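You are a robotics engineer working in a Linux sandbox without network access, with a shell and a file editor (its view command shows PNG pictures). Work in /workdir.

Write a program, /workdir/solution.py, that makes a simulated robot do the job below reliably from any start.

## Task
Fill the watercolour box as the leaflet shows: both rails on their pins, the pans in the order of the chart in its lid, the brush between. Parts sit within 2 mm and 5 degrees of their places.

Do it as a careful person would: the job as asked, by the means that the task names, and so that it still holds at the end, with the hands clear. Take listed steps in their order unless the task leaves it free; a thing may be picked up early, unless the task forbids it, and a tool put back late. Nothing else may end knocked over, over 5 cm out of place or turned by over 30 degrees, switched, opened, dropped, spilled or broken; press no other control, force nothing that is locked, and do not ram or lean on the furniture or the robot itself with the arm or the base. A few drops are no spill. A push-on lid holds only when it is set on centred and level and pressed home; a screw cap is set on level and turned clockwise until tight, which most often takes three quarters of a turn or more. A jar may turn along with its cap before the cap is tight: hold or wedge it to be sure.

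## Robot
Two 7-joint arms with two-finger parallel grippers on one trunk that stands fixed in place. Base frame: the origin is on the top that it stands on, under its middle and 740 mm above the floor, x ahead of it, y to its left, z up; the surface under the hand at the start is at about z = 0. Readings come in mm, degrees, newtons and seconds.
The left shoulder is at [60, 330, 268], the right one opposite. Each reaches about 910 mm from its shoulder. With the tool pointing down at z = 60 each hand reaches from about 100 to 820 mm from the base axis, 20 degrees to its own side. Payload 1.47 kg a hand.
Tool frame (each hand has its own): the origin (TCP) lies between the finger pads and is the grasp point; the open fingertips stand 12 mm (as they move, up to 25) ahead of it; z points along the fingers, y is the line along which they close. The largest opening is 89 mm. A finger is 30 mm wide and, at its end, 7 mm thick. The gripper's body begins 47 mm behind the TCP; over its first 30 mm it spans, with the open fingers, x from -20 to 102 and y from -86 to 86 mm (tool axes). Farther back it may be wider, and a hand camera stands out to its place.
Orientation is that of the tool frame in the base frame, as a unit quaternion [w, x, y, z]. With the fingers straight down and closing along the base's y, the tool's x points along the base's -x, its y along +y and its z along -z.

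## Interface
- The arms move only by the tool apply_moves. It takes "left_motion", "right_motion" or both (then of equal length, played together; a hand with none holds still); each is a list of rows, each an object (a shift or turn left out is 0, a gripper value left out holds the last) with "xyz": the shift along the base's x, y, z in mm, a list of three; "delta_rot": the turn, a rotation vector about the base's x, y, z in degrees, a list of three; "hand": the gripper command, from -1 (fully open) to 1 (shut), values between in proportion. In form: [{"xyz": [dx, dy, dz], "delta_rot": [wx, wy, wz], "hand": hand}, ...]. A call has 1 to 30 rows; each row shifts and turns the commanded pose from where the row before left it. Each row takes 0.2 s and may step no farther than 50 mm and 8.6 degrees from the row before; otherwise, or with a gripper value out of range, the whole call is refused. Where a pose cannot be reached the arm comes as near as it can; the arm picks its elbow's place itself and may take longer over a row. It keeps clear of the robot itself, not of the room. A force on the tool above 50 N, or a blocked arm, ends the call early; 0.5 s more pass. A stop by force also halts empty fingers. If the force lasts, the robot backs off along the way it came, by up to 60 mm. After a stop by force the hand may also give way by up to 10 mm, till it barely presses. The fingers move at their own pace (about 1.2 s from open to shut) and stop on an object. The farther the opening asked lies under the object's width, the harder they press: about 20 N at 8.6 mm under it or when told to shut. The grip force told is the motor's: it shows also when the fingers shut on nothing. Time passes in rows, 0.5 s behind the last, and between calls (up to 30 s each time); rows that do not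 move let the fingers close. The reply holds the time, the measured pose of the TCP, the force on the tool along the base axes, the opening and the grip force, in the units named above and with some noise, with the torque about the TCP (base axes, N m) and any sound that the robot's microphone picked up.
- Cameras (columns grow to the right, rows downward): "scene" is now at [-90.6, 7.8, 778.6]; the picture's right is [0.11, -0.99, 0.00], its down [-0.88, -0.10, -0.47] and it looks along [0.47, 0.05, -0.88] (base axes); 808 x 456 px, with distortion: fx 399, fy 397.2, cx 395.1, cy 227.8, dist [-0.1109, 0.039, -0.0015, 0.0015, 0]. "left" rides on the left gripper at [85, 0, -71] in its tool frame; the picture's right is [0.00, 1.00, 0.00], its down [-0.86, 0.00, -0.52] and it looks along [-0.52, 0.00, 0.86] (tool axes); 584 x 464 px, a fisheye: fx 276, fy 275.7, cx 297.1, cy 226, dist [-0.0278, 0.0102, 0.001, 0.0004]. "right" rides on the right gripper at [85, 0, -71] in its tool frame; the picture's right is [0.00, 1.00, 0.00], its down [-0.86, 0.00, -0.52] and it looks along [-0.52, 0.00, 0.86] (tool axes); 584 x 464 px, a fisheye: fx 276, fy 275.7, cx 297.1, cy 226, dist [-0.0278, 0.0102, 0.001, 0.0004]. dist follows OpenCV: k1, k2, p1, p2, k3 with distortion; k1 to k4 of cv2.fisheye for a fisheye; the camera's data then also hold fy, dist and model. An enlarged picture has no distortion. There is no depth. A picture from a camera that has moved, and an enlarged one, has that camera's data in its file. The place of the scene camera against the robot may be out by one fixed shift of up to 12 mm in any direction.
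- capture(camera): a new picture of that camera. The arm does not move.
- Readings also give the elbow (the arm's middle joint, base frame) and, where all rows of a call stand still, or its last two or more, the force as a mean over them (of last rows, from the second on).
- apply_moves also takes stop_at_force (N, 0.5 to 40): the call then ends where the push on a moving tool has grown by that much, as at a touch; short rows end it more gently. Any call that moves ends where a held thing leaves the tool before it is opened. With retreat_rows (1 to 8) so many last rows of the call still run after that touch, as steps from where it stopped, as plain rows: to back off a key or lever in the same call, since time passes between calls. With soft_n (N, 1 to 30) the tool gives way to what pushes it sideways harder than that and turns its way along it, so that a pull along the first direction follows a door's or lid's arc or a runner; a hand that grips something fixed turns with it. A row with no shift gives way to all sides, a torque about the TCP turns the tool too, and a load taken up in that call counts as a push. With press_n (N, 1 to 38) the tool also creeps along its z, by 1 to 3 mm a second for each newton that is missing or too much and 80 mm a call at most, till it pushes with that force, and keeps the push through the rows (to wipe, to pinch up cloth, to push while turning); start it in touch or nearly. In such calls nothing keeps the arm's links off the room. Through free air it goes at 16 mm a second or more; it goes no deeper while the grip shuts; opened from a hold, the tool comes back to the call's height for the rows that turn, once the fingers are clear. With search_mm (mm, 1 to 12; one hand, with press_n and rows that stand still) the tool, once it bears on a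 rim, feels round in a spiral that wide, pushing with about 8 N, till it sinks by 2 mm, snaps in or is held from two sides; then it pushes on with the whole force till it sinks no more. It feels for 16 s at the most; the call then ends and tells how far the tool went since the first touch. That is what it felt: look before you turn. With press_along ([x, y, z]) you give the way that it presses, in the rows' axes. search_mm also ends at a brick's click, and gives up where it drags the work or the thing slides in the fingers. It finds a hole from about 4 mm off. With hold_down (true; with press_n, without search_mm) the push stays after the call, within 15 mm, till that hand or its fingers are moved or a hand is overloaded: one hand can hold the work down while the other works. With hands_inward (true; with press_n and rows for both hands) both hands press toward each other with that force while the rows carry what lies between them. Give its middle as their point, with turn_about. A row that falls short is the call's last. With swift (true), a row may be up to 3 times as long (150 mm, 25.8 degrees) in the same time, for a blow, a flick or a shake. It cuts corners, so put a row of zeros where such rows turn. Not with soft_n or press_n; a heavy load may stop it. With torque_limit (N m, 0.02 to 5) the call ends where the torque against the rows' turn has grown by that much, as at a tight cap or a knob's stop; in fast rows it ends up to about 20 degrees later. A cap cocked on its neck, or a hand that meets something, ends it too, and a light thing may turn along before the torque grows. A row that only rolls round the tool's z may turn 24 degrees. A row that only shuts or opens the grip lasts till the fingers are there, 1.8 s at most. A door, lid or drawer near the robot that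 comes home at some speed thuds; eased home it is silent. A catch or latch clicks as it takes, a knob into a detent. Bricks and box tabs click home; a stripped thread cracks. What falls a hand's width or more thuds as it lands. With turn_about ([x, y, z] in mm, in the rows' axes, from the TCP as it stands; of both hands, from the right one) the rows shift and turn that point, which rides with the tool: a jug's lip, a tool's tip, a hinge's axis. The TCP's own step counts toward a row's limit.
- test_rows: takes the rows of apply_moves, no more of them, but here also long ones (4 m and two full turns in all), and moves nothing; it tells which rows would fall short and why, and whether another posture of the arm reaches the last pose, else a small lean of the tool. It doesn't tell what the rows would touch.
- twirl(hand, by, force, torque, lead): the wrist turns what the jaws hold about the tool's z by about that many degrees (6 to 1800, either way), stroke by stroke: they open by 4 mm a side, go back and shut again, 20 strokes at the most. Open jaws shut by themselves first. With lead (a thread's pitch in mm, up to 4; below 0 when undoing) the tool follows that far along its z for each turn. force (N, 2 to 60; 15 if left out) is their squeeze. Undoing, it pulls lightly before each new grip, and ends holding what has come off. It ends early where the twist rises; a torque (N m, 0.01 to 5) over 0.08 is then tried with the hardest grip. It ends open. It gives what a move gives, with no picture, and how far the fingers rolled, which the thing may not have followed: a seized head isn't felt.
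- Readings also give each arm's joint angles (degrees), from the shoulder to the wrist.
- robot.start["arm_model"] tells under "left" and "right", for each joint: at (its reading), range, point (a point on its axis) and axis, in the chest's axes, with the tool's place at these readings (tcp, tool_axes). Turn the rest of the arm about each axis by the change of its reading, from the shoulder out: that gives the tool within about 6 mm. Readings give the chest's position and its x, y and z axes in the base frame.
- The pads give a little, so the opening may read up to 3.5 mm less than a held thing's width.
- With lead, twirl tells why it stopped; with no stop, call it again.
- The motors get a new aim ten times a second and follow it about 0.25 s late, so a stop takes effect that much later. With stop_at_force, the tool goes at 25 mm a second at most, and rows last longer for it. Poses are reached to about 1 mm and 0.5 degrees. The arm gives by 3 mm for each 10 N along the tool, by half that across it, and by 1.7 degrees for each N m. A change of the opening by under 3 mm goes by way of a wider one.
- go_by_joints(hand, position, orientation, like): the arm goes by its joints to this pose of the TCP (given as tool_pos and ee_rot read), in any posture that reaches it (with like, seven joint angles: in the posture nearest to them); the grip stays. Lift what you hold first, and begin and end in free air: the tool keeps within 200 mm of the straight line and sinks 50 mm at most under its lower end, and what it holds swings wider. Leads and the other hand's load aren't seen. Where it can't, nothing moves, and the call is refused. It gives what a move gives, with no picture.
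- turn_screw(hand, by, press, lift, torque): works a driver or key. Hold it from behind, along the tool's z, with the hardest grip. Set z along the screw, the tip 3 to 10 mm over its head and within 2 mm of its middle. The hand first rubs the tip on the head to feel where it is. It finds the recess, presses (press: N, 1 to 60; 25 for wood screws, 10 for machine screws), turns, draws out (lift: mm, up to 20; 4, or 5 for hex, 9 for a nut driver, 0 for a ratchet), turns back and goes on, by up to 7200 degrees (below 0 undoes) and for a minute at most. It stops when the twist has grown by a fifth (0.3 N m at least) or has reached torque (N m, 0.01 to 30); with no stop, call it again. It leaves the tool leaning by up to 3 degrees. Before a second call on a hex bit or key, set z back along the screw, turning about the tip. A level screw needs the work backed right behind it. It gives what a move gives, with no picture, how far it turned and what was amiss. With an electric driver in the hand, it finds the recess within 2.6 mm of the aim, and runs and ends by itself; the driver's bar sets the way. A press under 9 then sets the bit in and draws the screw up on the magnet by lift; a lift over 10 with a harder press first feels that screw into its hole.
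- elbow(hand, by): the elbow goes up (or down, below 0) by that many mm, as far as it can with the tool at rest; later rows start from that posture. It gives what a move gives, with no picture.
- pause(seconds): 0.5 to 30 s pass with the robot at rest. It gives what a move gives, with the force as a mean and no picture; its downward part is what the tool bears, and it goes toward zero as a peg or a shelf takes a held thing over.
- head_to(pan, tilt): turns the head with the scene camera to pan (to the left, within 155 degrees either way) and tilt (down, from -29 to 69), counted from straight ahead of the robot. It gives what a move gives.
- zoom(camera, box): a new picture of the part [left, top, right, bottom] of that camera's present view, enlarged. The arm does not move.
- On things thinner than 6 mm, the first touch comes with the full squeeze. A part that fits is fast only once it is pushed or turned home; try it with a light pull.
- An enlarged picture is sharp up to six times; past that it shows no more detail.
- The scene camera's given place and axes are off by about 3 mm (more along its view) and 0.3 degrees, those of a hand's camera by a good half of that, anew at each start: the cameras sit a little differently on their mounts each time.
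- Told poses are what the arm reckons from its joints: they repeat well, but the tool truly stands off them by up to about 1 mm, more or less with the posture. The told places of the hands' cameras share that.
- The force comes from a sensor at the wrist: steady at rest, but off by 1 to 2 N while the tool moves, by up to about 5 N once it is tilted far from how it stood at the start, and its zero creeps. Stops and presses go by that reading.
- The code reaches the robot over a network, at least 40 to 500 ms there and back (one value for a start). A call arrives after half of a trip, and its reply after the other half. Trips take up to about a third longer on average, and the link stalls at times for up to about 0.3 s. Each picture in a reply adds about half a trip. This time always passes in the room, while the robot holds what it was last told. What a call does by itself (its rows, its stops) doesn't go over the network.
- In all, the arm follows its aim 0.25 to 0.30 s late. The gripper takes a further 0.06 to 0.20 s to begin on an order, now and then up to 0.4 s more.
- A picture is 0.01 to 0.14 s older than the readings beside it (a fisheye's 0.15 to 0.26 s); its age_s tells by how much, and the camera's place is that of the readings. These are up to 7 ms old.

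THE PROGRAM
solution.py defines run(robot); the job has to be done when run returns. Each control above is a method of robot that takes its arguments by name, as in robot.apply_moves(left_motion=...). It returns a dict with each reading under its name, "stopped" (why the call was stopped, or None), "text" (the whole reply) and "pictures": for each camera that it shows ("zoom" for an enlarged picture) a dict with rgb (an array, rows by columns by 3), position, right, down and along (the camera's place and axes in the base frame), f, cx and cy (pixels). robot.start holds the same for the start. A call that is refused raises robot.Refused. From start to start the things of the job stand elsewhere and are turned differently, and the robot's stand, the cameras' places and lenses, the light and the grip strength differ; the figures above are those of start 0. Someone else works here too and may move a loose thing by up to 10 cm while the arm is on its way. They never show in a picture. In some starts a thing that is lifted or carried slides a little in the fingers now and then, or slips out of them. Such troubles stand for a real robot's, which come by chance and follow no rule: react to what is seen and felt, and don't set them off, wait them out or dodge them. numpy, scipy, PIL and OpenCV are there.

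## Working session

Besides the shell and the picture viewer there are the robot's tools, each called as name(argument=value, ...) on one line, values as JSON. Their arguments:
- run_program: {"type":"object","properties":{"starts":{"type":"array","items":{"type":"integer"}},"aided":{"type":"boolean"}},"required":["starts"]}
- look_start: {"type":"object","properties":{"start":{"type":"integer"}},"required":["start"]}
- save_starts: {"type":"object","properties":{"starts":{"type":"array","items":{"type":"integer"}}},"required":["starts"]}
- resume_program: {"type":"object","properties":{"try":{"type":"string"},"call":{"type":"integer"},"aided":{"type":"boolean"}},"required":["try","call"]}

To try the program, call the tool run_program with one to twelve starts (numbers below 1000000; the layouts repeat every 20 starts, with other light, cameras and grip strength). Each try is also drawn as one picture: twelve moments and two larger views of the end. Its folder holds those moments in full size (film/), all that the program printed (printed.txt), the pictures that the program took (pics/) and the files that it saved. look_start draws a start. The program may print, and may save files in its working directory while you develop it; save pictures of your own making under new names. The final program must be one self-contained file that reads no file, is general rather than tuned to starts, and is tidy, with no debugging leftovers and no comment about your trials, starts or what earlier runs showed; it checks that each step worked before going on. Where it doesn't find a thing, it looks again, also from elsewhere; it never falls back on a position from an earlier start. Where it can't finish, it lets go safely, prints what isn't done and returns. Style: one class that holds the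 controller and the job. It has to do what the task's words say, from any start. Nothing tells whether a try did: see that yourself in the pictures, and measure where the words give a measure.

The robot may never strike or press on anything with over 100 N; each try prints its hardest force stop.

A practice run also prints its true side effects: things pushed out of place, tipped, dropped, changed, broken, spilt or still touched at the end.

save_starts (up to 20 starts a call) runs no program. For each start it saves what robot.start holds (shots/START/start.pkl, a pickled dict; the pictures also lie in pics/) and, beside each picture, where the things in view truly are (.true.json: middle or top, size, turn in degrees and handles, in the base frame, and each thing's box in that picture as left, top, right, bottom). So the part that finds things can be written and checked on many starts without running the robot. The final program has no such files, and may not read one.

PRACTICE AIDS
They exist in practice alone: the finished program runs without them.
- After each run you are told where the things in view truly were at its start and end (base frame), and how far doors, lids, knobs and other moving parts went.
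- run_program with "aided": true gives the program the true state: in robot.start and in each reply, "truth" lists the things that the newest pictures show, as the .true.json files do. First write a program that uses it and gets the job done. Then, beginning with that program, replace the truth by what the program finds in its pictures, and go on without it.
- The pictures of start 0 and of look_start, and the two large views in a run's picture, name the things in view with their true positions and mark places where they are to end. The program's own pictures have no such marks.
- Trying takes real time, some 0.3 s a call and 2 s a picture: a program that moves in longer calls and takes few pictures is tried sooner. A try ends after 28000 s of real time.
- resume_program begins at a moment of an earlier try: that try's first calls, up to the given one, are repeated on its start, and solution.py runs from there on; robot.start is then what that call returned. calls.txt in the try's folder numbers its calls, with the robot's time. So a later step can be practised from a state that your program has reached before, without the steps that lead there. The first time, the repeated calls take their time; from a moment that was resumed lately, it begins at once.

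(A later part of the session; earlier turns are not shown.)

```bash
        log(f'   box v{view.n}', r, brief(f.T), f'share {f.share:.2f} n {f.count}', 'shift', self.shift[:2]); return r
    def find_loose(self, view, kind):
        r = self.hush(super().find_loose, view, kind)
        log('   loose', NAMES[id(kind)], len(r), [tuple(int(x) for x in brief(T)[[0, 1, 3]]) for T in r] if len(r) < 4 else ''); return r
    def pan_shown(self, view, step):
        self.fits = []; r = self.hush(super().pan_shown, view, step); f = self.fits[0]; u = self.unlikeness(view, f.T)
        self.shown.append((f.share, apart(f.T, self.box @ step.place), np.delete(u, step.swatch).min() - u[step.swatch])); return r
    def review(self, view):
        self.shown = []; super().review(view)
        if self.shown: S = np.array(self.shown); log(f'   review share {S[:, 0].min():.2f} off {S[:, 1].max():.2f} colour margin {S[:, 2].min():.2f}')
    def changes(self, view, earlier):
        r = super().changes(view, earlier); log(f'   changes v{view.n} v{earlier.n}', [tuple(int(x) for x in T[:2, 3]) for T in r][:12]); return r
    def study(self, kind, spot):
        q, self.quiet = self.quiet, 0
        try: r = super().study(kind, spot)
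        finally: self.quiet = q
        self.fits = []; self.studied = [v.n for v in r]; return r
    def examine(self, kind, spot, known):
        T = self.hush(super().examine, kind, spot, known); F = sorted(self.fits, key=lambda f: -f.count * f.share)[:3]
        log('   examine', brief(spot), 'views', self.studied, '->', None if T is None else (brief(T), tilt(T)), [(round(float(f.share), 2), f.count) for f in F])
        if T is not None: self.found.append((self.studied, NAMES[id(kind)], T)); pickle.dump(self.found, open('found.pkl', 'wb'))
        return T
    def choose(self, step, *a):
        t = time.time(); p = super().choose(step, *a)
        log('   plan', step.name, p.hand.name, 'final' if p.final else 'RELOCATE', f'cost {p.cost:.0f} w {p.width:.0f}+{p.play} {time.time() - t:.0f}s', brief(p.part), 'tilt', tilt(p.part), 'grip', self.polar(p.hand, p.part @ p.grip).round(), 'goal', brief(p.goal).round(), tilt(p.goal), self.polar(p.hand, p.goal @ p.grip).round()); return p
    def reaches(self, hand, route):
        r = super().reaches(hand, route)
        if not r: log('   unreachable', hand.name, self.robot.last['text'][:160].replace('\n', ' '))
        return r
    def descend(self, hand, goal, heights):
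        h = super().descend(hand, goal, heights)
        log(f'    descend c{self.robot.n} left {h:.2f}', between(goal, hand.T), 'F', self.robot.last.get(hand.name + '_mean force')); return h
    def grip(self, hand, w):
        super().grip(hand, w); log(f'    grip {w:.1f} -> {hand.opening}')
    def sits(self, hand, *a):
        r = super().sits(hand, *a); log('   sits', r); return r
    def attempt(self, last):
        log(f'== done {len(self.done)} last {last} call {self.robot.n} t {time.time() - self.t0:.0f}'); self.fits = []; self.shown = []
        try: return super().attempt(last)
        except Exception as e:
            log('  TROUBLE', self.robot.n, e)
            if not isinstance(e, RuntimeError): log(traceback.format_exc())
            raise
def start(robot, cls=None):
    d = (cls or Dev)(Counting(robot)); d.views = []; d.found = []; d.fits = []; d.t0 = time.time(); return d
def go(d):
    try: d.work()
    except Exception: print(traceback.format_exc()[-900:])
    finally: d.save(); print('calls', d.robot.n, 'real', round(time.time() - d.t0), 'done', len(d.done))
def run(robot): go(start(robot))
E
./mk.sh; python3 - <<'E'
import re
t=open('/workdir/off.py').read()
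t=t.replace("v.blocks=d['blocks']; v.tool=d['tool']; return v","v.blocks=d['blocks']; v.tool=d['tool']; v.box=d.get('box'); v.plane=TABLE[0] if d.get('plane') is None else d['plane']; v.span=d.get('span') or TABLE[2][:2]; return v")
t+="s.chart=None; s.done=set(); s.loose=[]; s.blocked=[]\n"
open('/workdir/off.py','w').write(t)
E
python3 - <<'E'
from off import *
from mont import mont
I=[]
for a,b in (('019_start0','023'),('019_start2','024'),('019_start8','025'),('018_start7','018_start7')):
    Va,Vb=load(a),load(b); n=[i for i,d in enumerate(Va) if d['tool'] is None]
    e=mk(Va[n[-2]] if a!=b else Va[20]); v=mk(Vb[0] if a!=b else Vb[23])
    for w in (e,v): s.find_box(w); w.box=s.box
    x, y = np.meshgrid(*[np.arange(-span, span, 1.5) for span in v.span]); grid = apply(v.plane, np.dstack([x, y, 0 * x + 16]))
    now, inside = s.sample(v, v.white / v.grey.mean(), grid); then = e.white / e.grey.mean()
    others = (gaussian_filter(now, 8), s.sample(v, then, grid)[0], s.sample(e, then, apply(e.box @ inv(v.box), grid))[0])
    news = inside * np.min([gaussian_filter(np.abs(now - other), 5) for other in others], 0)
    pk=(news == maximum_filter(news, 15)) & (news > 0.025)
    print(a,e.grey,v.grey,[(int(p[0]),int(p[1]),round(float(q),2)) for p,q in sorted(zip(grid[pk],news[pk]),key=lambda z:-z[1])])
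    im=s.sample(v,v.rgb,grid)[0].astype(np.uint8).copy()
    for j,i in zip(*np.nonzero(pk)): cv2.circle(im,(int(i),int(j)),4,(255,0,0) if news[j,i]>.05 else (0,255,0),1)
    I.append(np.ascontiguousarray(im.transpose(1,0,2)[::-1,::-1]))
mont(I,2,'m0.png',1.6)
E
```

```text
1081 ../final.py
019_start0 [169. 180. 191.] [167. 178. 189.] [(213, 37, 0.44), (254, 4, 0.43), (240, -94, 0.39), (381, 33, 0.27), (573, -69, 0.27), (579, 78, 0.25), (338, 96, 0.25), (264, 399, 0.24), (321, -60, 0.23), (549, -79, 0.23), (552, 60, 0.22), (215, 132, 0.22), (297, 214, 0.21), (579, 193, 0.2), (542, 193, 0.2), (579, 268, 0.19), (567, 214, 0.18), (542, -4, 0.18), (549, -145, 0.18), (518, 132, 0.17), (125, 316, 0.15), (297, 61, 0.15), (516, 262, 0.12), (507, 4, 0.08), (114, 12, 0.04), (195, -330, 0.04), (81, -330, 0.04), (282, 280, 0.04), (245, 201, 0.03), (140, 39, 0.03)]
019_start2 [145. 151. 153.] [147. 153. 154.] [(275, -39, 0.57), (179, 21, 0.48), (236, 150, 0.48), (138, 60, 0.41), (299, 66, 0.36), (236, 75, 0.32), (323, 21, 0.31), (234, -40, 0.28), (248, 399, 0.26), (272, 27, 0.26), (227, 364, 0.18), (126, 322, 0.17), (233, 103, 0.17), (288, 147, 0.11), (78, -330, 0.06), (104, -31, 0.05), (308, -70, 0.03)]
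019_start8 [137. 147. 151.] [136. 146. 150.] [(252, -22, 0.48), (269, -48, 0.45), (273, 192, 0.4), (321, -58, 0.38), (185, 96, 0.38), (186, 21, 0.38), (299, 31, 0.34), (252, 399, 0.28), (308, 70, 0.28), (240, 87, 0.25), (284, 234, 0.23), (222, 352, 0.17), (284, 99, 0.16), (257, 118, 0.15), (116, 304, 0.12), (201, 154, 0.03), (339, 189, 0.03)]
018_start7 [141. 150. 161.] [142. 151. 161.] [(320, 97, 0.59), (212, -330, 0.14), (83, -330, 0.1), (50, -330, 0.06), (386, -151, 0.04), (110, 331, 0.04), (120, -289, 0.04), (50, -291, 0.03)]
```

View /workdir/m0.png

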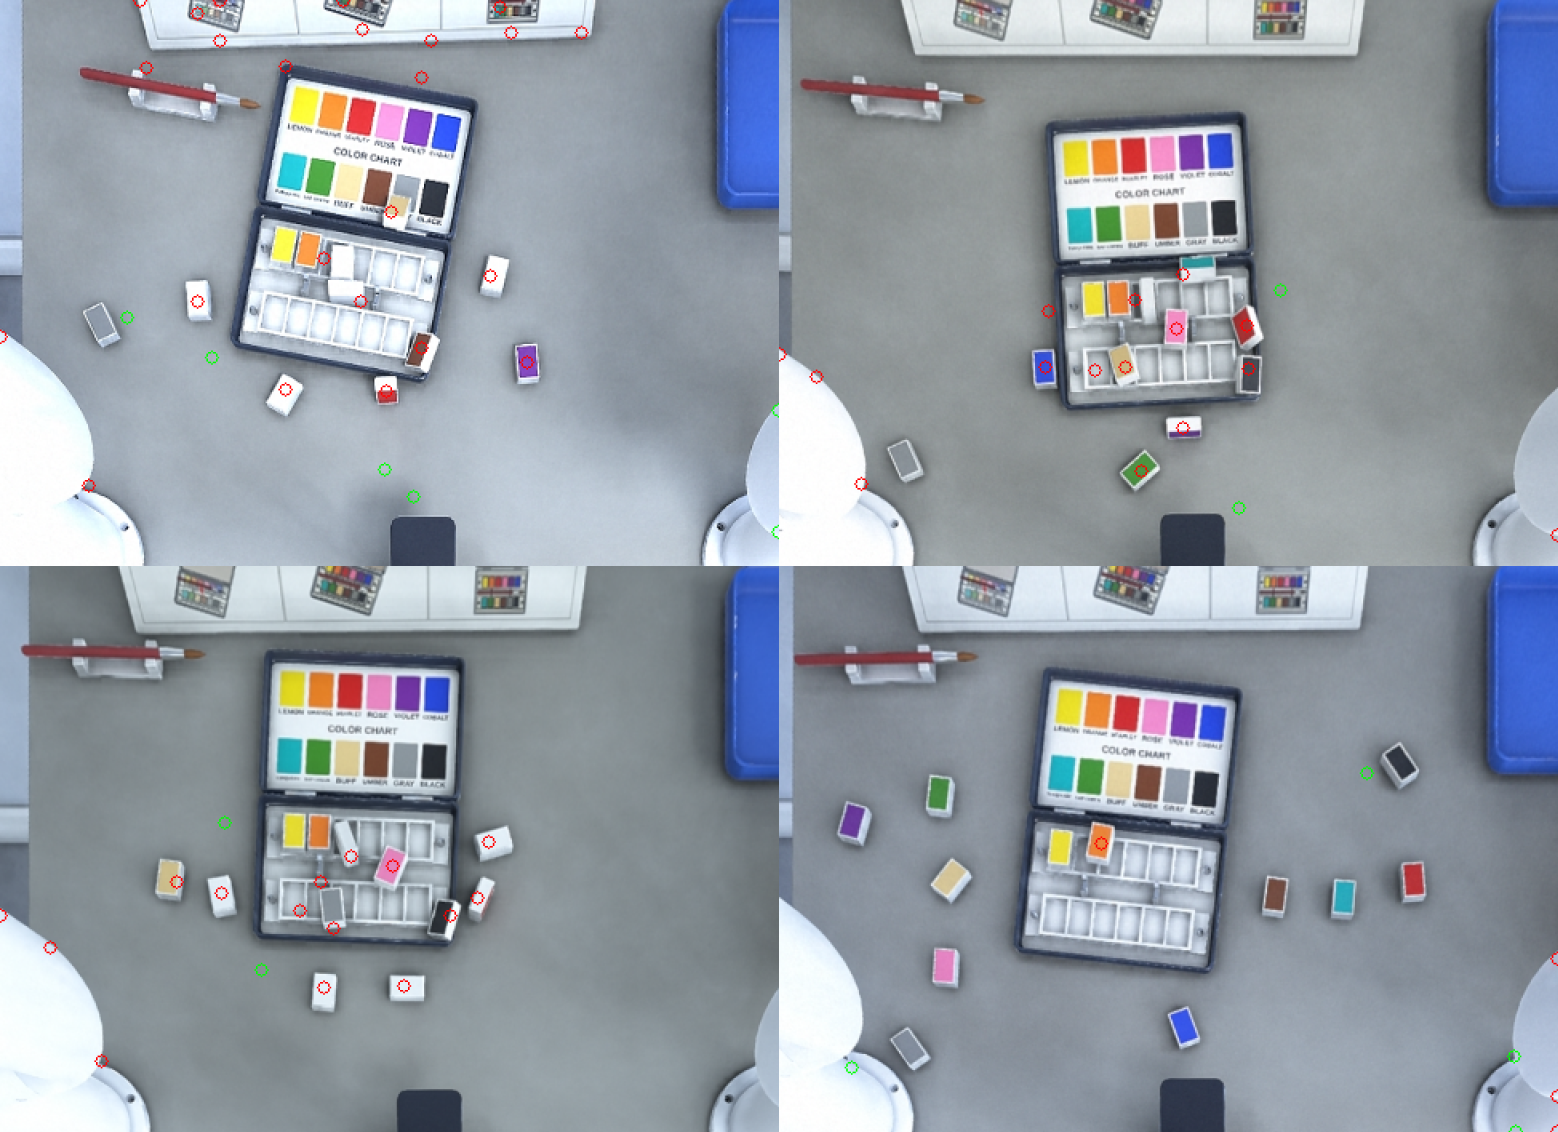

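```bash
cd /workdir; cat mk.sh; wc -l src/*.py; cat src/a_head.py src/b_init.py
```

```text
#!/bin/sh
cd /workdir/src
cat a_head.py b_init.py c_vision.py d_motion.py e_find.py f_job.py g_run.py > ../final.py
if [ "$1" = final ]; then cp ../final.py ../solution.py; else cat ../final.py z_dev.py $1 > ../solution.py; fi
python3 -m py_compile ../solution.py && wc -l ../final.py
  192 src/a_head.py
   26 src/b_init.py
  166 src/c_vision.py
  125 src/d_motion.py
  289 src/e_find.py
  279 src/f_job.py
    4 src/g_run.py
   29 src/x_drop.py
   33 src/x_views.py
   99 src/z_dev.py
 1242 total
"""Fills the watercolour box: two rails, twelve pans in the order of the chart, then the brush.

Lengths are in mm, angles in degrees, poses are 4 x 4 matrices. A part's frame lies in the middle
of its underside. The box's x runs along the rails, its y toward the lid. A block is a pose with
the low and the high corner of a cuboid in it. A grip is the tool's pose in a part's frame, a
grasp the part's pose in the tool's frame.
"""
from itertools import chain, product
from types import SimpleNamespace

import cv2
import numpy as np
from numpy.linalg import inv, norm
from scipy.ndimage import gaussian_filter, gaussian_filter1d, maximum_filter
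from scipy.optimize import linear_sum_assignment
from scipy.spatial.transform import Rotation

EX, EY, EZ = np.eye(3)
NONE = np.zeros(3)


def pose(xyz=NONE, yaw=0.0, pitch=0.0, roll=0.0):
    T = np.eye(4)
    T[:3, :3] = Rotation.from_euler("ZYX", [yaw, pitch, roll], degrees=True).as_matrix()
    T[:3, 3] = xyz
    return T


def twist(v):
    """The pose of a shift and a rotation vector."""
    T = pose(v[:3])
    T[:3, :3] = Rotation.from_rotvec(v[3:], degrees=True).as_matrix()
    return T


def between(A, B):
    """The shift and the rotation vector that lead from pose A to pose B, in A's axes."""
    T = inv(A) @ B
    return np.r_[T[:3, 3], Rotation.from_matrix(T[:3, :3]).as_rotvec(degrees=True)]


def apply(T, points):
    return np.asarray(points, float) @ T[:3, :3].T + T[:3, 3]


def unit(v):
    return v / (norm(v, axis=-1, keepdims=True) + 1e-12)


def wrap(angle):
    return (angle + 180) % 360 - 180


def yaw_of(T):
    return np.degrees(np.arctan2(-T[0, 1], T[1, 1]))


def apart(A, B):
    """The distance of two poses as seen from above."""
    return norm((A - B)[:2, 3])


def raised(T, height):
    return pose(height * EZ) @ T


def flat(T, height=0.0):
    """A pose laid level at a height."""
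    return pose((*T[:2, 3], height), yaw_of(T))


def corners(T, low, high):
    return apply(T, list(product(*zip(low, high))))


def block(kind, T, margin=0.0):
    return T, np.subtract(kind.low, (margin, margin, 0)), np.add(kind.high, (margin, margin, 0))


def lowest(kind, T):
    return corners(*block(kind, T))[:, 2].min()


def aloft(kind, T):
    """A part's pose, raised to the height at which it is carried."""
    return raised(T, kind.carry - lowest(kind, T))


def gap(points, blocks):
    """The least distance of a set of points, or of each of many, from blocks; below 0 inside."""
    least = np.inf
    for T, low, high in blocks:
        q = apply(inv(T), points)
        out = np.maximum(low - q, q - high)
        least = np.minimum(least, np.min(norm(np.maximum(out, 0), axis=-1) + np.minimum(out.max(-1), 0), -1))
    return least


def edge(a, b, bright, step, face=NONE, radius=0.0):
    """Pieces of a straight edge: middle, half length, brighter side, side it shows from, radius."""
    a, b = np.array(a, float), np.array(b, float)
    n = max(1, round(norm(b - a) / step))
    return np.array([np.r_[a + (k + 0.5) / n * (b - a), (b - a) / (2 * n), bright, face, radius]
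                     for k in range(n)])


def rectangle(x, y, z, a, b, step):
    """The edges of a level rectangle that is darker than its border."""
    return np.vstack([piece for s in (-1, 1) for piece in (
        edge((x + s * a, y - b + 2, z), (x + s * a, y + b - 2, z), s * EX, step),
        edge((x - a + 2, y + s * b, z), (x + a - 2, y + s * b, z), s * EY, step))])


def fingertip(opening):
    """How far the fingertips stand ahead of the tool's origin."""
    return np.sqrt(58 ** 2 - (opening / 2 - 8) ** 2) - 32.55


DOWN = pose(pitch=180)
MOUNT = pose((85, 0, -71), pitch=-31) @ pose(yaw=90)
WRIST = (0, 0, -247)
QUARTER_TURNS = [twist(np.r_[NONE, v]) for v in Rotation.create_group("O").as_rotvec(degrees=True)]
TRAVEL = 150
TABLE = (pose((315, 35, 0)), (-265, -365, -20), (265, 365, 0))
LEAFLET = (pose((520, 50, 0), pitch=30), (0, -260, 0), (200, 260, 330))

ROWS = (30.5, -30.5)
POCKETS = (np.arange(6) - 2.5) * 23.4
SWATCHES = [((k - 2.5) * 27.5, y, 4.0) for y in (173, 109) for k in range(6)]
# The box's floor, front wall, hinge, lid rim, side walls, brush cradles and pins.
FITTINGS = sorted({((s * x - a, y - b, 0), (s * x + a, y + b, top)) for s in (-1, 1) for x, y, a, b, top in (
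    (0, 69, 95, 136, 4), (0, -65, 95, 2, 20), (0, 68, 95, 5, 15), (0, 203, 95, 2, 15), (93, 136, 2, 69, 15),
    (93, 0, 2, 67, 20), (34, 0, 2, 9, 20), (79, ROWS[0], 3, 3, 15), (79, ROWS[1], 3, 3, 15))})

# Each kind of thing has its bounds, its turn of symmetry and its edges, with the picture channel
# that shows them, how far a coarse picture shifts them, and the height and grid (mm, degrees) of
# the search for them. A part also has the least distance to another of its kind, the fingertips'
# height in its usual grip, the least area (mm2) that a pad must cover, the fingers' play on the way
# in and their slack on letting go, its carrying height, the heights by which it is lowered into
# its place, and how far off that it may be measured.
BOX = SimpleNamespace(
    low=(-95, -67, 0), high=(95, 205, 20), channel="white", bleed=0, either=False, level=4.0, grid=(2.0, 3),
    edges=np.vstack(
        [rectangle(*at, 11.75, 16.75, 12) for at in SWATCHES]
        + [edge(s * half * out - span * along + 4 * EZ, s * half * out + span * along + 4 * EZ,
                -s * out, 7, face=unit(-5 * s * out + EZ))
           for s in (-1, 1) for out, along, half, span in ((EX, EY, 89, 54), (EY, EX, 61, 82))]
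        + [edge(s * half * out - span * along + 18.5 * EZ, s * half * out + span * along + 18.5 * EZ,
                -s * out, 7, face=unit(5 * s * out - EZ), radius=1.5)
           for s in (-1, 1) for out, along, half, span in ((EX, EY, 93.5, 49), (EY, EX, 65.5, 77))]))
RAIL = SimpleNamespace(
    low=(-86, -19.5, 0), high=(86, 19.5, 8), period=180,
    channel="white", bleed=0, either=False, level=7.55, grid=(1.5, 3),
    edges=np.vstack(
        [rectangle(x, 0, 7.55, 10.65, 16.65, 5) for x in POCKETS]
        + [edge((-70, s * 19.5, 7.55), (70, s * 19.5, 7.55), -s * EY, 4) for s in (-1, 1)]
        + [edge((s * 86, -17, 3), (s * 86, 17, 3), -s * EX, 3) for s in (-1, 1)]),
    spacing=30, tips=3.5, area=70, play=13, slack=3.5, carry=32, heights=(18, 14, 11, 9, 7, 5, 3), tolerance=1.9)
PAN = SimpleNamespace(
    low=(-10, -16, 0), high=(10, 16, 13), period=180,
    channel="white", bleed=0.75, either=False, level=13.0, grid=(1.0, 6),
    edges=rectangle(0, 0, 13, 8.95, 14.95, 2.5),
    spacing=13, tips=6.5, area=35, play=10, slack=5, carry=32, heights=(16, 12, 9, 7.5, 6, 4, 2, 0.7), tolerance=1.9)
BRUSH = SimpleNamespace(
    low=(-86, -4.5, 0), high=(86, 4.5, 9), period=360,
    channel="red", bleed=0, either=False, level=4.5, grid=(1.5, 2),
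    edges=np.vstack(
        [edge((-80, 0, 4.5), (40, 0, 4.5), s * EY, 8, radius=-4.5) for s in (-1, 1)]
        + [edge((x, -1.5, z), (x, 1.5, z), side * EX, 0.6, face)
           for x, z, side, face in ((-86, 6.8, 1, unit(EZ - 1.5 * EX)), (44, 8.9, -1, NONE), (66, 7.9, 1, NONE))]),
    spacing=200, tips=1.0, area=150, play=13, slack=3.5, carry=32, heights=(16, 12, 9, 7, 5, 3, 1.5), tolerance=1.4)
# A pan that has fallen may show any side. Its edges may be brighter on either side, and they show
# from each of the two faces that meet there.
FALLEN = SimpleNamespace(**{**vars(PAN), "bleed": 0, "either": True, "carry": 42, "edges": np.vstack(
    [edge((half - inset) * out + z * EZ - (span - inset) * along,
          (half - inset) * out + z * EZ + (span - inset) * along, one, 3.5, other)
     for s in (-1, 1) for out, along, half, span in ((s * EX, EY, 10, 15), (s * EY, EX, 16, 9))
     for bevel in [unit(2.1 * out - 1.3 * EZ)]
     for inset, z, one, other in ((1.05, 13, EZ, EZ), (0, 13, EZ, out), (0, 2.1, out, bevel), (1.3, 0, bevel, -EZ))]
    + [edge((10 * a, 16 * b, 2.6), (10 * a, 16 * b, 12.5), a * EX, 3.5, b * EY) for a in (-1, 1) for b in (-1, 1)])})

# The leaflet's steps: each part's place in the box, and how far along the box's x from its middle
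# it is gripped, so that the fingers clear the pan before it and the brush's cradles.
STEPS = (
    [SimpleNamespace(name=f"rail {j + 1}", kind=RAIL, place=pose((0, y, 4)), offset=0, row=j)
     for j, y in enumerate(ROWS)]
    + [SimpleNamespace(name=f"pan {6 * j + k + 1}", kind=PAN, place=pose((POCKETS[k], y, 7)), offset=offset,
                       row=j, swatch=6 * j + k)
       for j, y in enumerate(ROWS) for k, offset in enumerate((0, 19.5, 5, 3.5, 17.5, 5))]
    + [SimpleNamespace(name="brush", kind=BRUSH, place=pose((0, 0, 12)), offset=0)])


class BoxFiller:
    """Controls both arms and does the job. A stage that fails raises RuntimeError."""

    def __init__(self, robot):
        self.robot = robot
        self.troubles = (RuntimeError, ValueError, robot.Refused)
        self.hands = [
            SimpleNamespace(name=name, side=side, shoulder=np.array([60, 330 * side]), mount=MOUNT,
                            lens=robot.start["pictures"][name], load=None, parked=False, calibrated=False,
                            park=pose(at, yaw) @ DOWN)
            for name, side, at, yaw in (("left", 1, (485, 444, 280), -135), ("right", -1, (478, -367, 280), -155))]
        self.head = None        # the head camera's data
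        self.shift = NONE       # what the head camera's place is off by, against the hands' cameras
        self.box = None         # the box's pose
        self.chart = None       # the twelve colours in the lid
        self.loose = []         # kind and pose of each part on the table
        self.first = None       # the head's view at the start
        self.before = None      # the head's view before the present part was touched
        self.focus = pose()     # where the present part was last known to be
        self.blocked = []       # blocks where the fingers met something unseen
        self.done = set()       # the names of the parts that sit in their places
        self.examined = set()   # those of them that were found there by a close look from three sides
        self.note(robot.start)
        for hand in self.hands:
            hand.aim = hand.T
```

```bash
cd /workdir; cat src/c_vision.py src/d_motion.py
```

```text
    # ---------------------------------------------------------------- measuring in pictures

    @staticmethod
    def view_of(picture, place):
        """A picture without distortion, with its camera's pose and the channels for edges."""
        rgb = picture["rgb"].astype(np.float32)
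        pixels = rgb[::4, ::4].reshape(-1, 3)
        pale = pixels[(np.ptp(pixels, axis=1) < 0.3 * pixels.max(1)) & (pixels.max(1) > 70)]
        grey = np.median(pale, 0) if len(pale) > 200 else np.full(3, 128, np.float32)
        smooth = cv2.GaussianBlur(rgb * grey.mean() / grey, (0, 0), 0.6)
        return SimpleNamespace(
            T=place, f=picture["f"], centre=np.array([picture["cx"], picture["cy"]]), blocks=[],
            rgb=rgb, grey=grey, white=smooth.min(2) - 0.5 * np.ptp(smooth, axis=2),
            red=smooth[..., 0] - smooth[..., 1:].max(2))

    @staticmethod
    def sample(view, image, points):
        """The values of a view's image at points of the room, and whether they lie in it."""
        q = apply(inv(view.T), points.reshape(len(points), -1, 3))
        u = (q[..., :2] / np.maximum(q[..., 2:], 1e-3) * view.f + view.centre).astype(np.float32)
        inside = ((u > 1) & (u < np.array(image.shape[1::-1]) - 2)).all(-1)
        values = cv2.remap(image, u[..., 0], u[..., 1], cv2.INTER_LINEAR, borderMode=cv2.BORDER_REPLICATE)
        shape = points.shape[:-1]
        return values.reshape(shape + image.shape[2:]), inside.reshape(shape)

    @staticmethod
    def hidden(view, points):
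        """Which points lie behind one of the view's blocks."""
        behind = np.zeros(len(points), bool)
        for T, low, high in view.blocks:
            eye = apply(inv(T), view.T[:3, 3])
            rays = apply(inv(T), points) - eye + 1e-9
            a, b = (np.array(low) - eye) / rays, (np.array(high) - eye) / rays
            near, far = np.minimum(a, b).max(1), np.maximum(a, b).min(1)
            behind |= (near < far) & (near < 1) & (far > 0)
        return behind

    @staticmethod
    def facing(kind, eye):
        """The pieces of a kind's edges that face an eye, given in the part's frame."""
        rays, faces = unit(eye - kind.edges[:, :3]), kind.edges[:, 9:12]
        shown = (np.sum(rays * faces, 1) > 0.06) | ~faces.any(1)
        return kind.edges[shown | kind.either & (np.sum(rays * kind.edges[:, 6:9], 1) > 0.06)]

    def search(self, view, kind, plane, span, turn, count):
        """The best matches of a kind's edges within span and turn of a pose, in its plane."""
        cell, step = kind.grid
        pieces = kind.edges[np.abs(kind.edges[:, 2] - kind.level) < 6]
        middles = pieces[:, :3] + pieces[:, 6:9] * (pieces[:, 12:] - kind.bleed * cell)
        spots = np.vstack([middles + s * pieces[:, 3:6] for s in (-0.67, 0, 0.67)])
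        sides = np.tile(pieces[:, 6:9], (3, 1))
        size = int(norm(spots[:, :2], axis=1).max() / cell) + 2
        nx, ny = (np.array(span) / cell).astype(int)
        x, y = np.meshgrid(np.arange(-nx - size, nx + size + 1), np.arange(-ny - size, ny + size + 1))
        grid = apply(plane, np.stack([x * cell, y * cell, np.full(x.shape, kind.level)], -1))
        pixel = norm(plane[:3, 3] - view.T[:3, 3]) / view.f
        soft = cv2.GaussianBlur(getattr(view, kind.channel), (0, 0), 0.4 * cell / pixel)
        image, inside = self.sample(view, soft, grid)
        slope = np.dstack(np.gradient(cv2.GaussianBlur(image, (0, 0), 0.7))[::-1])
        slope *= inside[..., None] / (norm(slope, axis=2, keepdims=True) + 8)
        yaws = np.arange(-turn, turn + 0.1, step)
        scores = []
        for yaw in yaws:
            at = np.round(apply(pose(yaw=yaw), spots)[:, :2] / cell).astype(int) + size
            stencil = np.zeros((2 * size + 1, 2 * size + 1, 2), np.float32)
            np.add.at(stencil, (at[:, 1], at[:, 0]), apply(pose(yaw=yaw), sides)[:, :2] / len(at))
            scores.append(cv2.matchTemplate(slope, stencil, cv2.TM_CCORR))
        best, which = np.max(scores, 0), np.argmax(scores, 0)
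        j, i = np.nonzero(best == maximum_filter(best, 9))
        return [plane @ pose(((i[k] - nx) * cell, (j[k] - ny) * cell, 0), yaws[which[j[k], i[k]]])
                for k in np.argsort(-best[j, i])[:count]]

    def search_fallen(self, views, spot, known):
        """The best matches of a pan that lies anyhow near a spot, away from the middles of known ones.

        Each view is flattened onto one level plane, whose points are taken as complex numbers.
        A direction is squared, so that it does not matter which side of an edge is brighter.
        """
        reach, size, middle = 32, 26, np.r_[spot[:2, 3], 18]
        x, y = np.meshgrid(*[np.arange(-reach - size, reach + size + 1)] * 2)
        shifts = np.array(list(product(range(-18, 19), range(-18, 19), range(-12, 19, 2))))
        for at in known:
            shifts = shifts[norm(middle + shifts - at, axis=1) > 11]
        sights = []
        for view in views:
            image, inside = self.sample(view, cv2.GaussianBlur(view.white, (0, 0), 2), middle + np.dstack([x, y, 0 * x]))
            slope = np.tensordot((1j, 1), np.gradient(image), 1)
            lines = gaussian_filter(inside * slope ** 2 / (np.abs(slope) ** 2 + 9), 0.8)
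            eye = view.T[:3, 3] - middle
            onto = np.array([1, 1j, -(eye[0] + 1j * eye[1]) / eye[2]])
            cells = np.clip(np.round([shifts @ onto.imag, shifts @ onto.real]) + reach, 0, 2 * reach).astype(int)
            sights.append((view, np.dstack([lines.real, lines.imag]).astype(np.float32), onto, tuple(cells)))
        found = []
        for k, spin in product(range(180), range(0, 180, 15)):
            T = pose(middle, 137.5 * k, np.degrees(np.arccos(1 - k / 89.5))) @ pose(-6.5 * EZ, spin)
            score = np.where(lowest(FALLEN, T) + shifts[:, 2] > -4, 0.0, -np.inf)
            for view, lines, onto, cells in sights:
                pieces = self.facing(FALLEN, apply(inv(T), view.T[:3, 3]))
                at, half = np.round((apply(T, pieces[:, :3]) - middle) @ onto), pieces[:, 3:6] @ T[:3, :3].T @ onto
                stencil = np.zeros((2 * size + 1, 2 * size + 1), np.complex64)
                np.add.at(stencil, (at.imag.astype(int) + size, at.real.astype(int) + size),
                          -half ** 2 / (np.abs(half) + 1e-6))
                score += cv2.matchTemplate(lines, np.dstack([stencil.real, stencil.imag]), cv2.TM_CCORR)[cells]
            found.append((score.max(), pose(shifts[score.argmax()]) @ T))
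        return [T @ flip for _, T in sorted(found, key=lambda pair: -pair[0])[:40]
                for flip in (pose(), pose(13 * EZ, roll=180))]

    def measure(self, view, kind, T, reach):
        """For each visible piece of edge, where the picture has it, as an offset across it."""
        eye, turn = view.T[:3, 3], T[:3, :3].T
        pieces = self.facing(kind, apply(inv(T), eye))
        points, half = apply(T, pieces[:, :3]), pieces[:, 3:6] @ turn
        normals = unit(np.cross(half, points - eye))
        side = np.sum(normals * (pieces[:, 6:9] @ turn), 1) + 2 * kind.either
        normals *= np.sign(side)[:, None]
        pixel = np.median(norm(points - eye, axis=1)) / view.f
        points += normals * (pieces[:, 12:] - kind.bleed * max(0, pixel - 0.25))
        reach, blur = max(reach, 1.5 * pixel), max(0.12, 0.6 * pixel)
        step = max(blur / 2, reach / 25)
        across = np.arange(-int((reach + 3 * blur) / step) - 2, int((reach + 3 * blur) / step) + 3) * step
        values, inside = self.sample(view, getattr(view, kind.channel), points[:, None, None]
                                     + np.linspace(-0.85, 0.85, 7)[:, None, None] * half[:, None, None]
                                     + across[:, None] * normals[:, None, None])
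        visible = ((np.abs(side) > 0.1) & inside.all((1, 2))
                   & ~self.hidden(view, points - half) & ~self.hidden(view, points + half))
        slope = gaussian_filter1d(values.mean(1), max(blur / step, 0.8), order=1, mode="nearest")
        slope = (np.abs(slope) if kind.either else slope) * 2.5 * np.hypot(blur, pixel) / step
        middle = slope[:, 1:-1]
        peaks = (middle >= slope[:, :-2]) & (middle > slope[:, 2:]) & (np.abs(across[1:-1]) <= reach)
        i = np.where(peaks, middle * (1 - 0.5 * (across[1:-1] / reach) ** 2), -1e9).argmax(1) + 1
        a, b, c = (slope[np.arange(len(i)), i + k] for k in (-1, 0, 1))
        strength = np.where(peaks.any(1) & (b > 5), b, 0)
        offset = np.where(strength > 0, across[i] + step / 2 * (a - c) / np.minimum(a - 2 * b + c, -1e-9), 0)
        return np.c_[points, normals, offset, strength, np.full(len(i), pixel)][visible]

    def fit(self, views, kind, guess, spread, reach):
        """The pose near a guess that lays a kind's edges on those of the pictures.

        spread tells how far each shift and turn may stray. share is the part of the visible
        edges that was met, count their number, contrast their usual step in brightness.
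        """
        T, prior = guess, np.diag(1 / np.array(spread, float) ** 2)
        for reach in np.geomspace(reach, 0.4, 4):
            rows = np.vstack([self.measure(view, kind, T, reach) for view in views])
            if len(rows) < 8:
                return SimpleNamespace(T=guess, share=0.0, count=0, contrast=0.0)
            points, normals = apply(inv(T), rows[:, :3]), rows[:, 3:6] @ T[:3, :3]
            offset, strength, pixel = rows[:, 6:].T
            J = np.hstack([normals, np.radians(np.cross(points, normals))])
            noise = np.hypot(0.12, 0.5 * pixel)
            change, strayed = np.zeros(6), between(guess, T)
            for scale in np.geomspace(max(reach, 2 * noise.mean()), max(reach / 4, noise.mean()), 6):
                weight = np.minimum(strength / 15, 1) / noise ** 2 / (1 + ((offset - J @ change) / scale) ** 2) ** 2
                change = np.linalg.solve(J.T @ (J * weight[:, None]) + prior,
                                         J.T @ (weight * offset) - prior @ strayed)
            T = T @ twist(change)
        met = (strength > 0) & (np.abs(offset - J @ change) < 2 * noise)
        return SimpleNamespace(T=T, share=met.mean(), count=int(met.sum()),
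                               contrast=np.percentile(strength * met, 25))

    def colour(self, view, T):
        """The colour of a patch at a pose, as logarithms against the table's grey."""
        x, y = np.meshgrid(np.linspace(-5, 5, 7), np.linspace(-10, 10, 11))
        patch, _ = self.sample(view, view.rgb, apply(T, np.stack([x, y, 0 * x], -1)))
        return np.log((np.median(patch, (0, 1)) + 12) / (view.grey + 12))

    # ---------------------------------------------------------------- moving the arms

    def note(self, reply):
        """Keeps the readings of a reply."""
        for hand in self.hands:
            hand.T = pose(reply[hand.name + "_tool_pos"])
            hand.T[:3, :3] = Rotation.from_quat(np.roll(reply[hand.name + "_ee_rot"], -1)).as_matrix()
            hand.opening = reply[hand.name + "_opening"]
            hand.turn = hand.side * reply[hand.name + "_joint angles"][6]
        return reply

    @staticmethod
    def polar(hand, T):
        """The wrist's distance and bearing from the shoulder; the tool's height, turn, lean and roll."""
        x, y = apply(T, WRIST)[:2] - hand.shoulder
        bearing = np.degrees(np.arctan2(y, x))
        yaw, lean, roll = Rotation.from_matrix((T @ DOWN)[:3, :3]).as_euler("ZYX", degrees=True)
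        return np.array([np.hypot(x, y), bearing, T[2, 3], wrap(yaw - bearing + 180), lean, roll])

    def arc(self, hand, start, goal, count, turn=None):
        """So many poses from start to goal, round the shoulder and within the last joint's range."""
        a, b = self.polar(hand, start), self.polar(hand, goal)
        if turn is not None:
            a[3] = turn + wrap(a[3] - turn)
        poses = []
        for radius, bearing, z, turn, lean, roll in np.linspace(a, b, count + 1):
            T = pose(z * EZ, turn + bearing - 180, lean, roll) @ DOWN
            T[:2, 3] = hand.shoulder + apply(pose(yaw=bearing), radius * EX)[:2] - apply(T, WRIST)[:2]
            poses.append(T)
        return poses

    @staticmethod
    def rows(poses):
        return [{"xyz": list(B[:3, 3] - A[:3, 3]),
                 "delta_rot": list(Rotation.from_matrix(B[:3, :3] @ A[:3, :3].T).as_rotvec(degrees=True))}
                for A, B in zip(poses, poses[1:])]

    def move(self, hand, goal, step=45, guard=None):
        """Moves a hand to a pose, at most step a row.

        Returns the force on the tool at rest there, or None if it grew by guard on the way.
        """
        hand.parked = False
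        coarse = self.rows(self.arc(hand, hand.aim, goal, 10, hand.turn))
        count = int(10 * max(max(norm(row["xyz"]) / step, norm(row["delta_rot"]) / 8) for row in coarse)) + 1
        rows = self.rows(self.arc(hand, hand.aim, goal, count, hand.turn)) + [{"xyz": [0, 0, 0]}] * 2
        options = {"stop_at_force": guard} if guard else {}
        for end in range((len(rows) - 1) % 30 + 1, len(rows) + 1, 30):
            options[hand.name + "_motion"] = rows[max(0, end - 30):end]
            reply = self.note(self.robot.apply_moves(**options))
            hand.aim, stopped = hand.T, reply["stopped"]
            self.check_hold(hand, stopped)
            if stopped and guard:
                return None
            if stopped:
                raise RuntimeError(stopped)
        if np.abs(between(goal, hand.T)).max() > 6:
            raise RuntimeError(f"the {hand.name} arm fell short")
        hand.aim = goal
        return np.array(reply[hand.name + "_mean force"])

    def check_hold(self, hand, stopped=None):
        """Keeps track of a hand's load, and makes sure that it is still between the fingers."""
        if hand.load:
            self.focus = hand.T @ hand.load.grasp
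            if "left the tool" in (stopped or "") or not -4 < hand.opening - hand.load.width < 2:
                width, hand.load = hand.load.width, None
                self.grip(hand, max(hand.opening, width) + 3)
                raise RuntimeError("the part is not in the fingers")

    def rise(self, hand):
        """Takes a hand up to travelling height, first backward if it leans."""
        if hand.aim[2, 3] < 90 and hand.aim[2, 2] > -0.98:
            self.move(hand, hand.aim @ pose(-30 * EZ), step=15)
        if hand.aim[2, 3] < TRAVEL - 1:
            self.move(hand, raised(hand.aim, TRAVEL - hand.aim[2, 3]))

    def descend(self, hand, goal, heights):
        """Comes down to a pose by stages, trimming away what the arm stays off its aim.

        It ends where something bears on the tool, and returns the height that is left.
        """
        trim, rest = NONE, None
        for height in heights:
            stage = goal @ pose(-height * EZ)
            force = self.move(hand, pose(trim) @ stage, guard=8)
            rest = force if rest is None else rest
            if force is None or norm(force - rest) > 2.5:
                break
            trim = trim + 0.3 * (stage - hand.T)[:3, 3]
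        return -between(goal, hand.T)[2]

    def grip(self, hand, opening):
        if abs(hand.opening - opening) > 1.5:
            self.note(self.robot.apply_moves(**{hand.name + "_motion": [{"hand": max(-1, 1 - opening / 44.5)}]}))

    def park(self):
        """Takes the arms out of the head camera's view, with their elbows up."""
        for hand in self.hands:
            if not hand.parked:
                self.rise(hand)
                self.move(hand, hand.park)
                _, bearing, _, turn, _, _ = self.polar(hand, hand.park)
                self.note(self.robot.go_by_joints(
                    hand=hand.name, position=list(hand.park[:3, 3]),
                    orientation=list(np.roll(Rotation.from_matrix(hand.park[:3, :3]).as_quat(), 1)),
                    like=[-hand.side * bearing, -8, 0, 117, 0, 71, hand.side * turn]))
                hand.parked = True

    def reaches(self, hand, route):
        """Whether the arm, from where it is, can follow a route of poses."""
        poses = [hand.aim]
        for goal in route:
            poses += self.arc(hand, poses[-1], goal, 30 // len(route))[1:]
        return "every row is in reach" in self.robot.test_rows(**{hand.name + "_motion": self.rows(poses)})["text"]

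    def strain(self, hand, poses, points):
        """The cost of how near poses bring an arm to its limits and the other arm, and points to the leaflet."""
        radius, _, _, turn, _, _ = np.transpose([self.polar(hand, T) for T in poses])
        if radius.min() < 190 or radius.max() > 715 or np.abs(turn).max() > 168:
            return np.inf
        other_arm = min(norm(T[:2, 3] - hand.shoulder * (1, -1)) for T in poses)
        return (np.abs(radius - 440).max() / 15 + max(0, np.abs(turn).max() - 130) / 2 + max(0, 230 - other_arm)
                + 40 * np.exp(-gap(np.vstack([apply(T, points) for T in poses]), [LEAFLET]) / 12))
```

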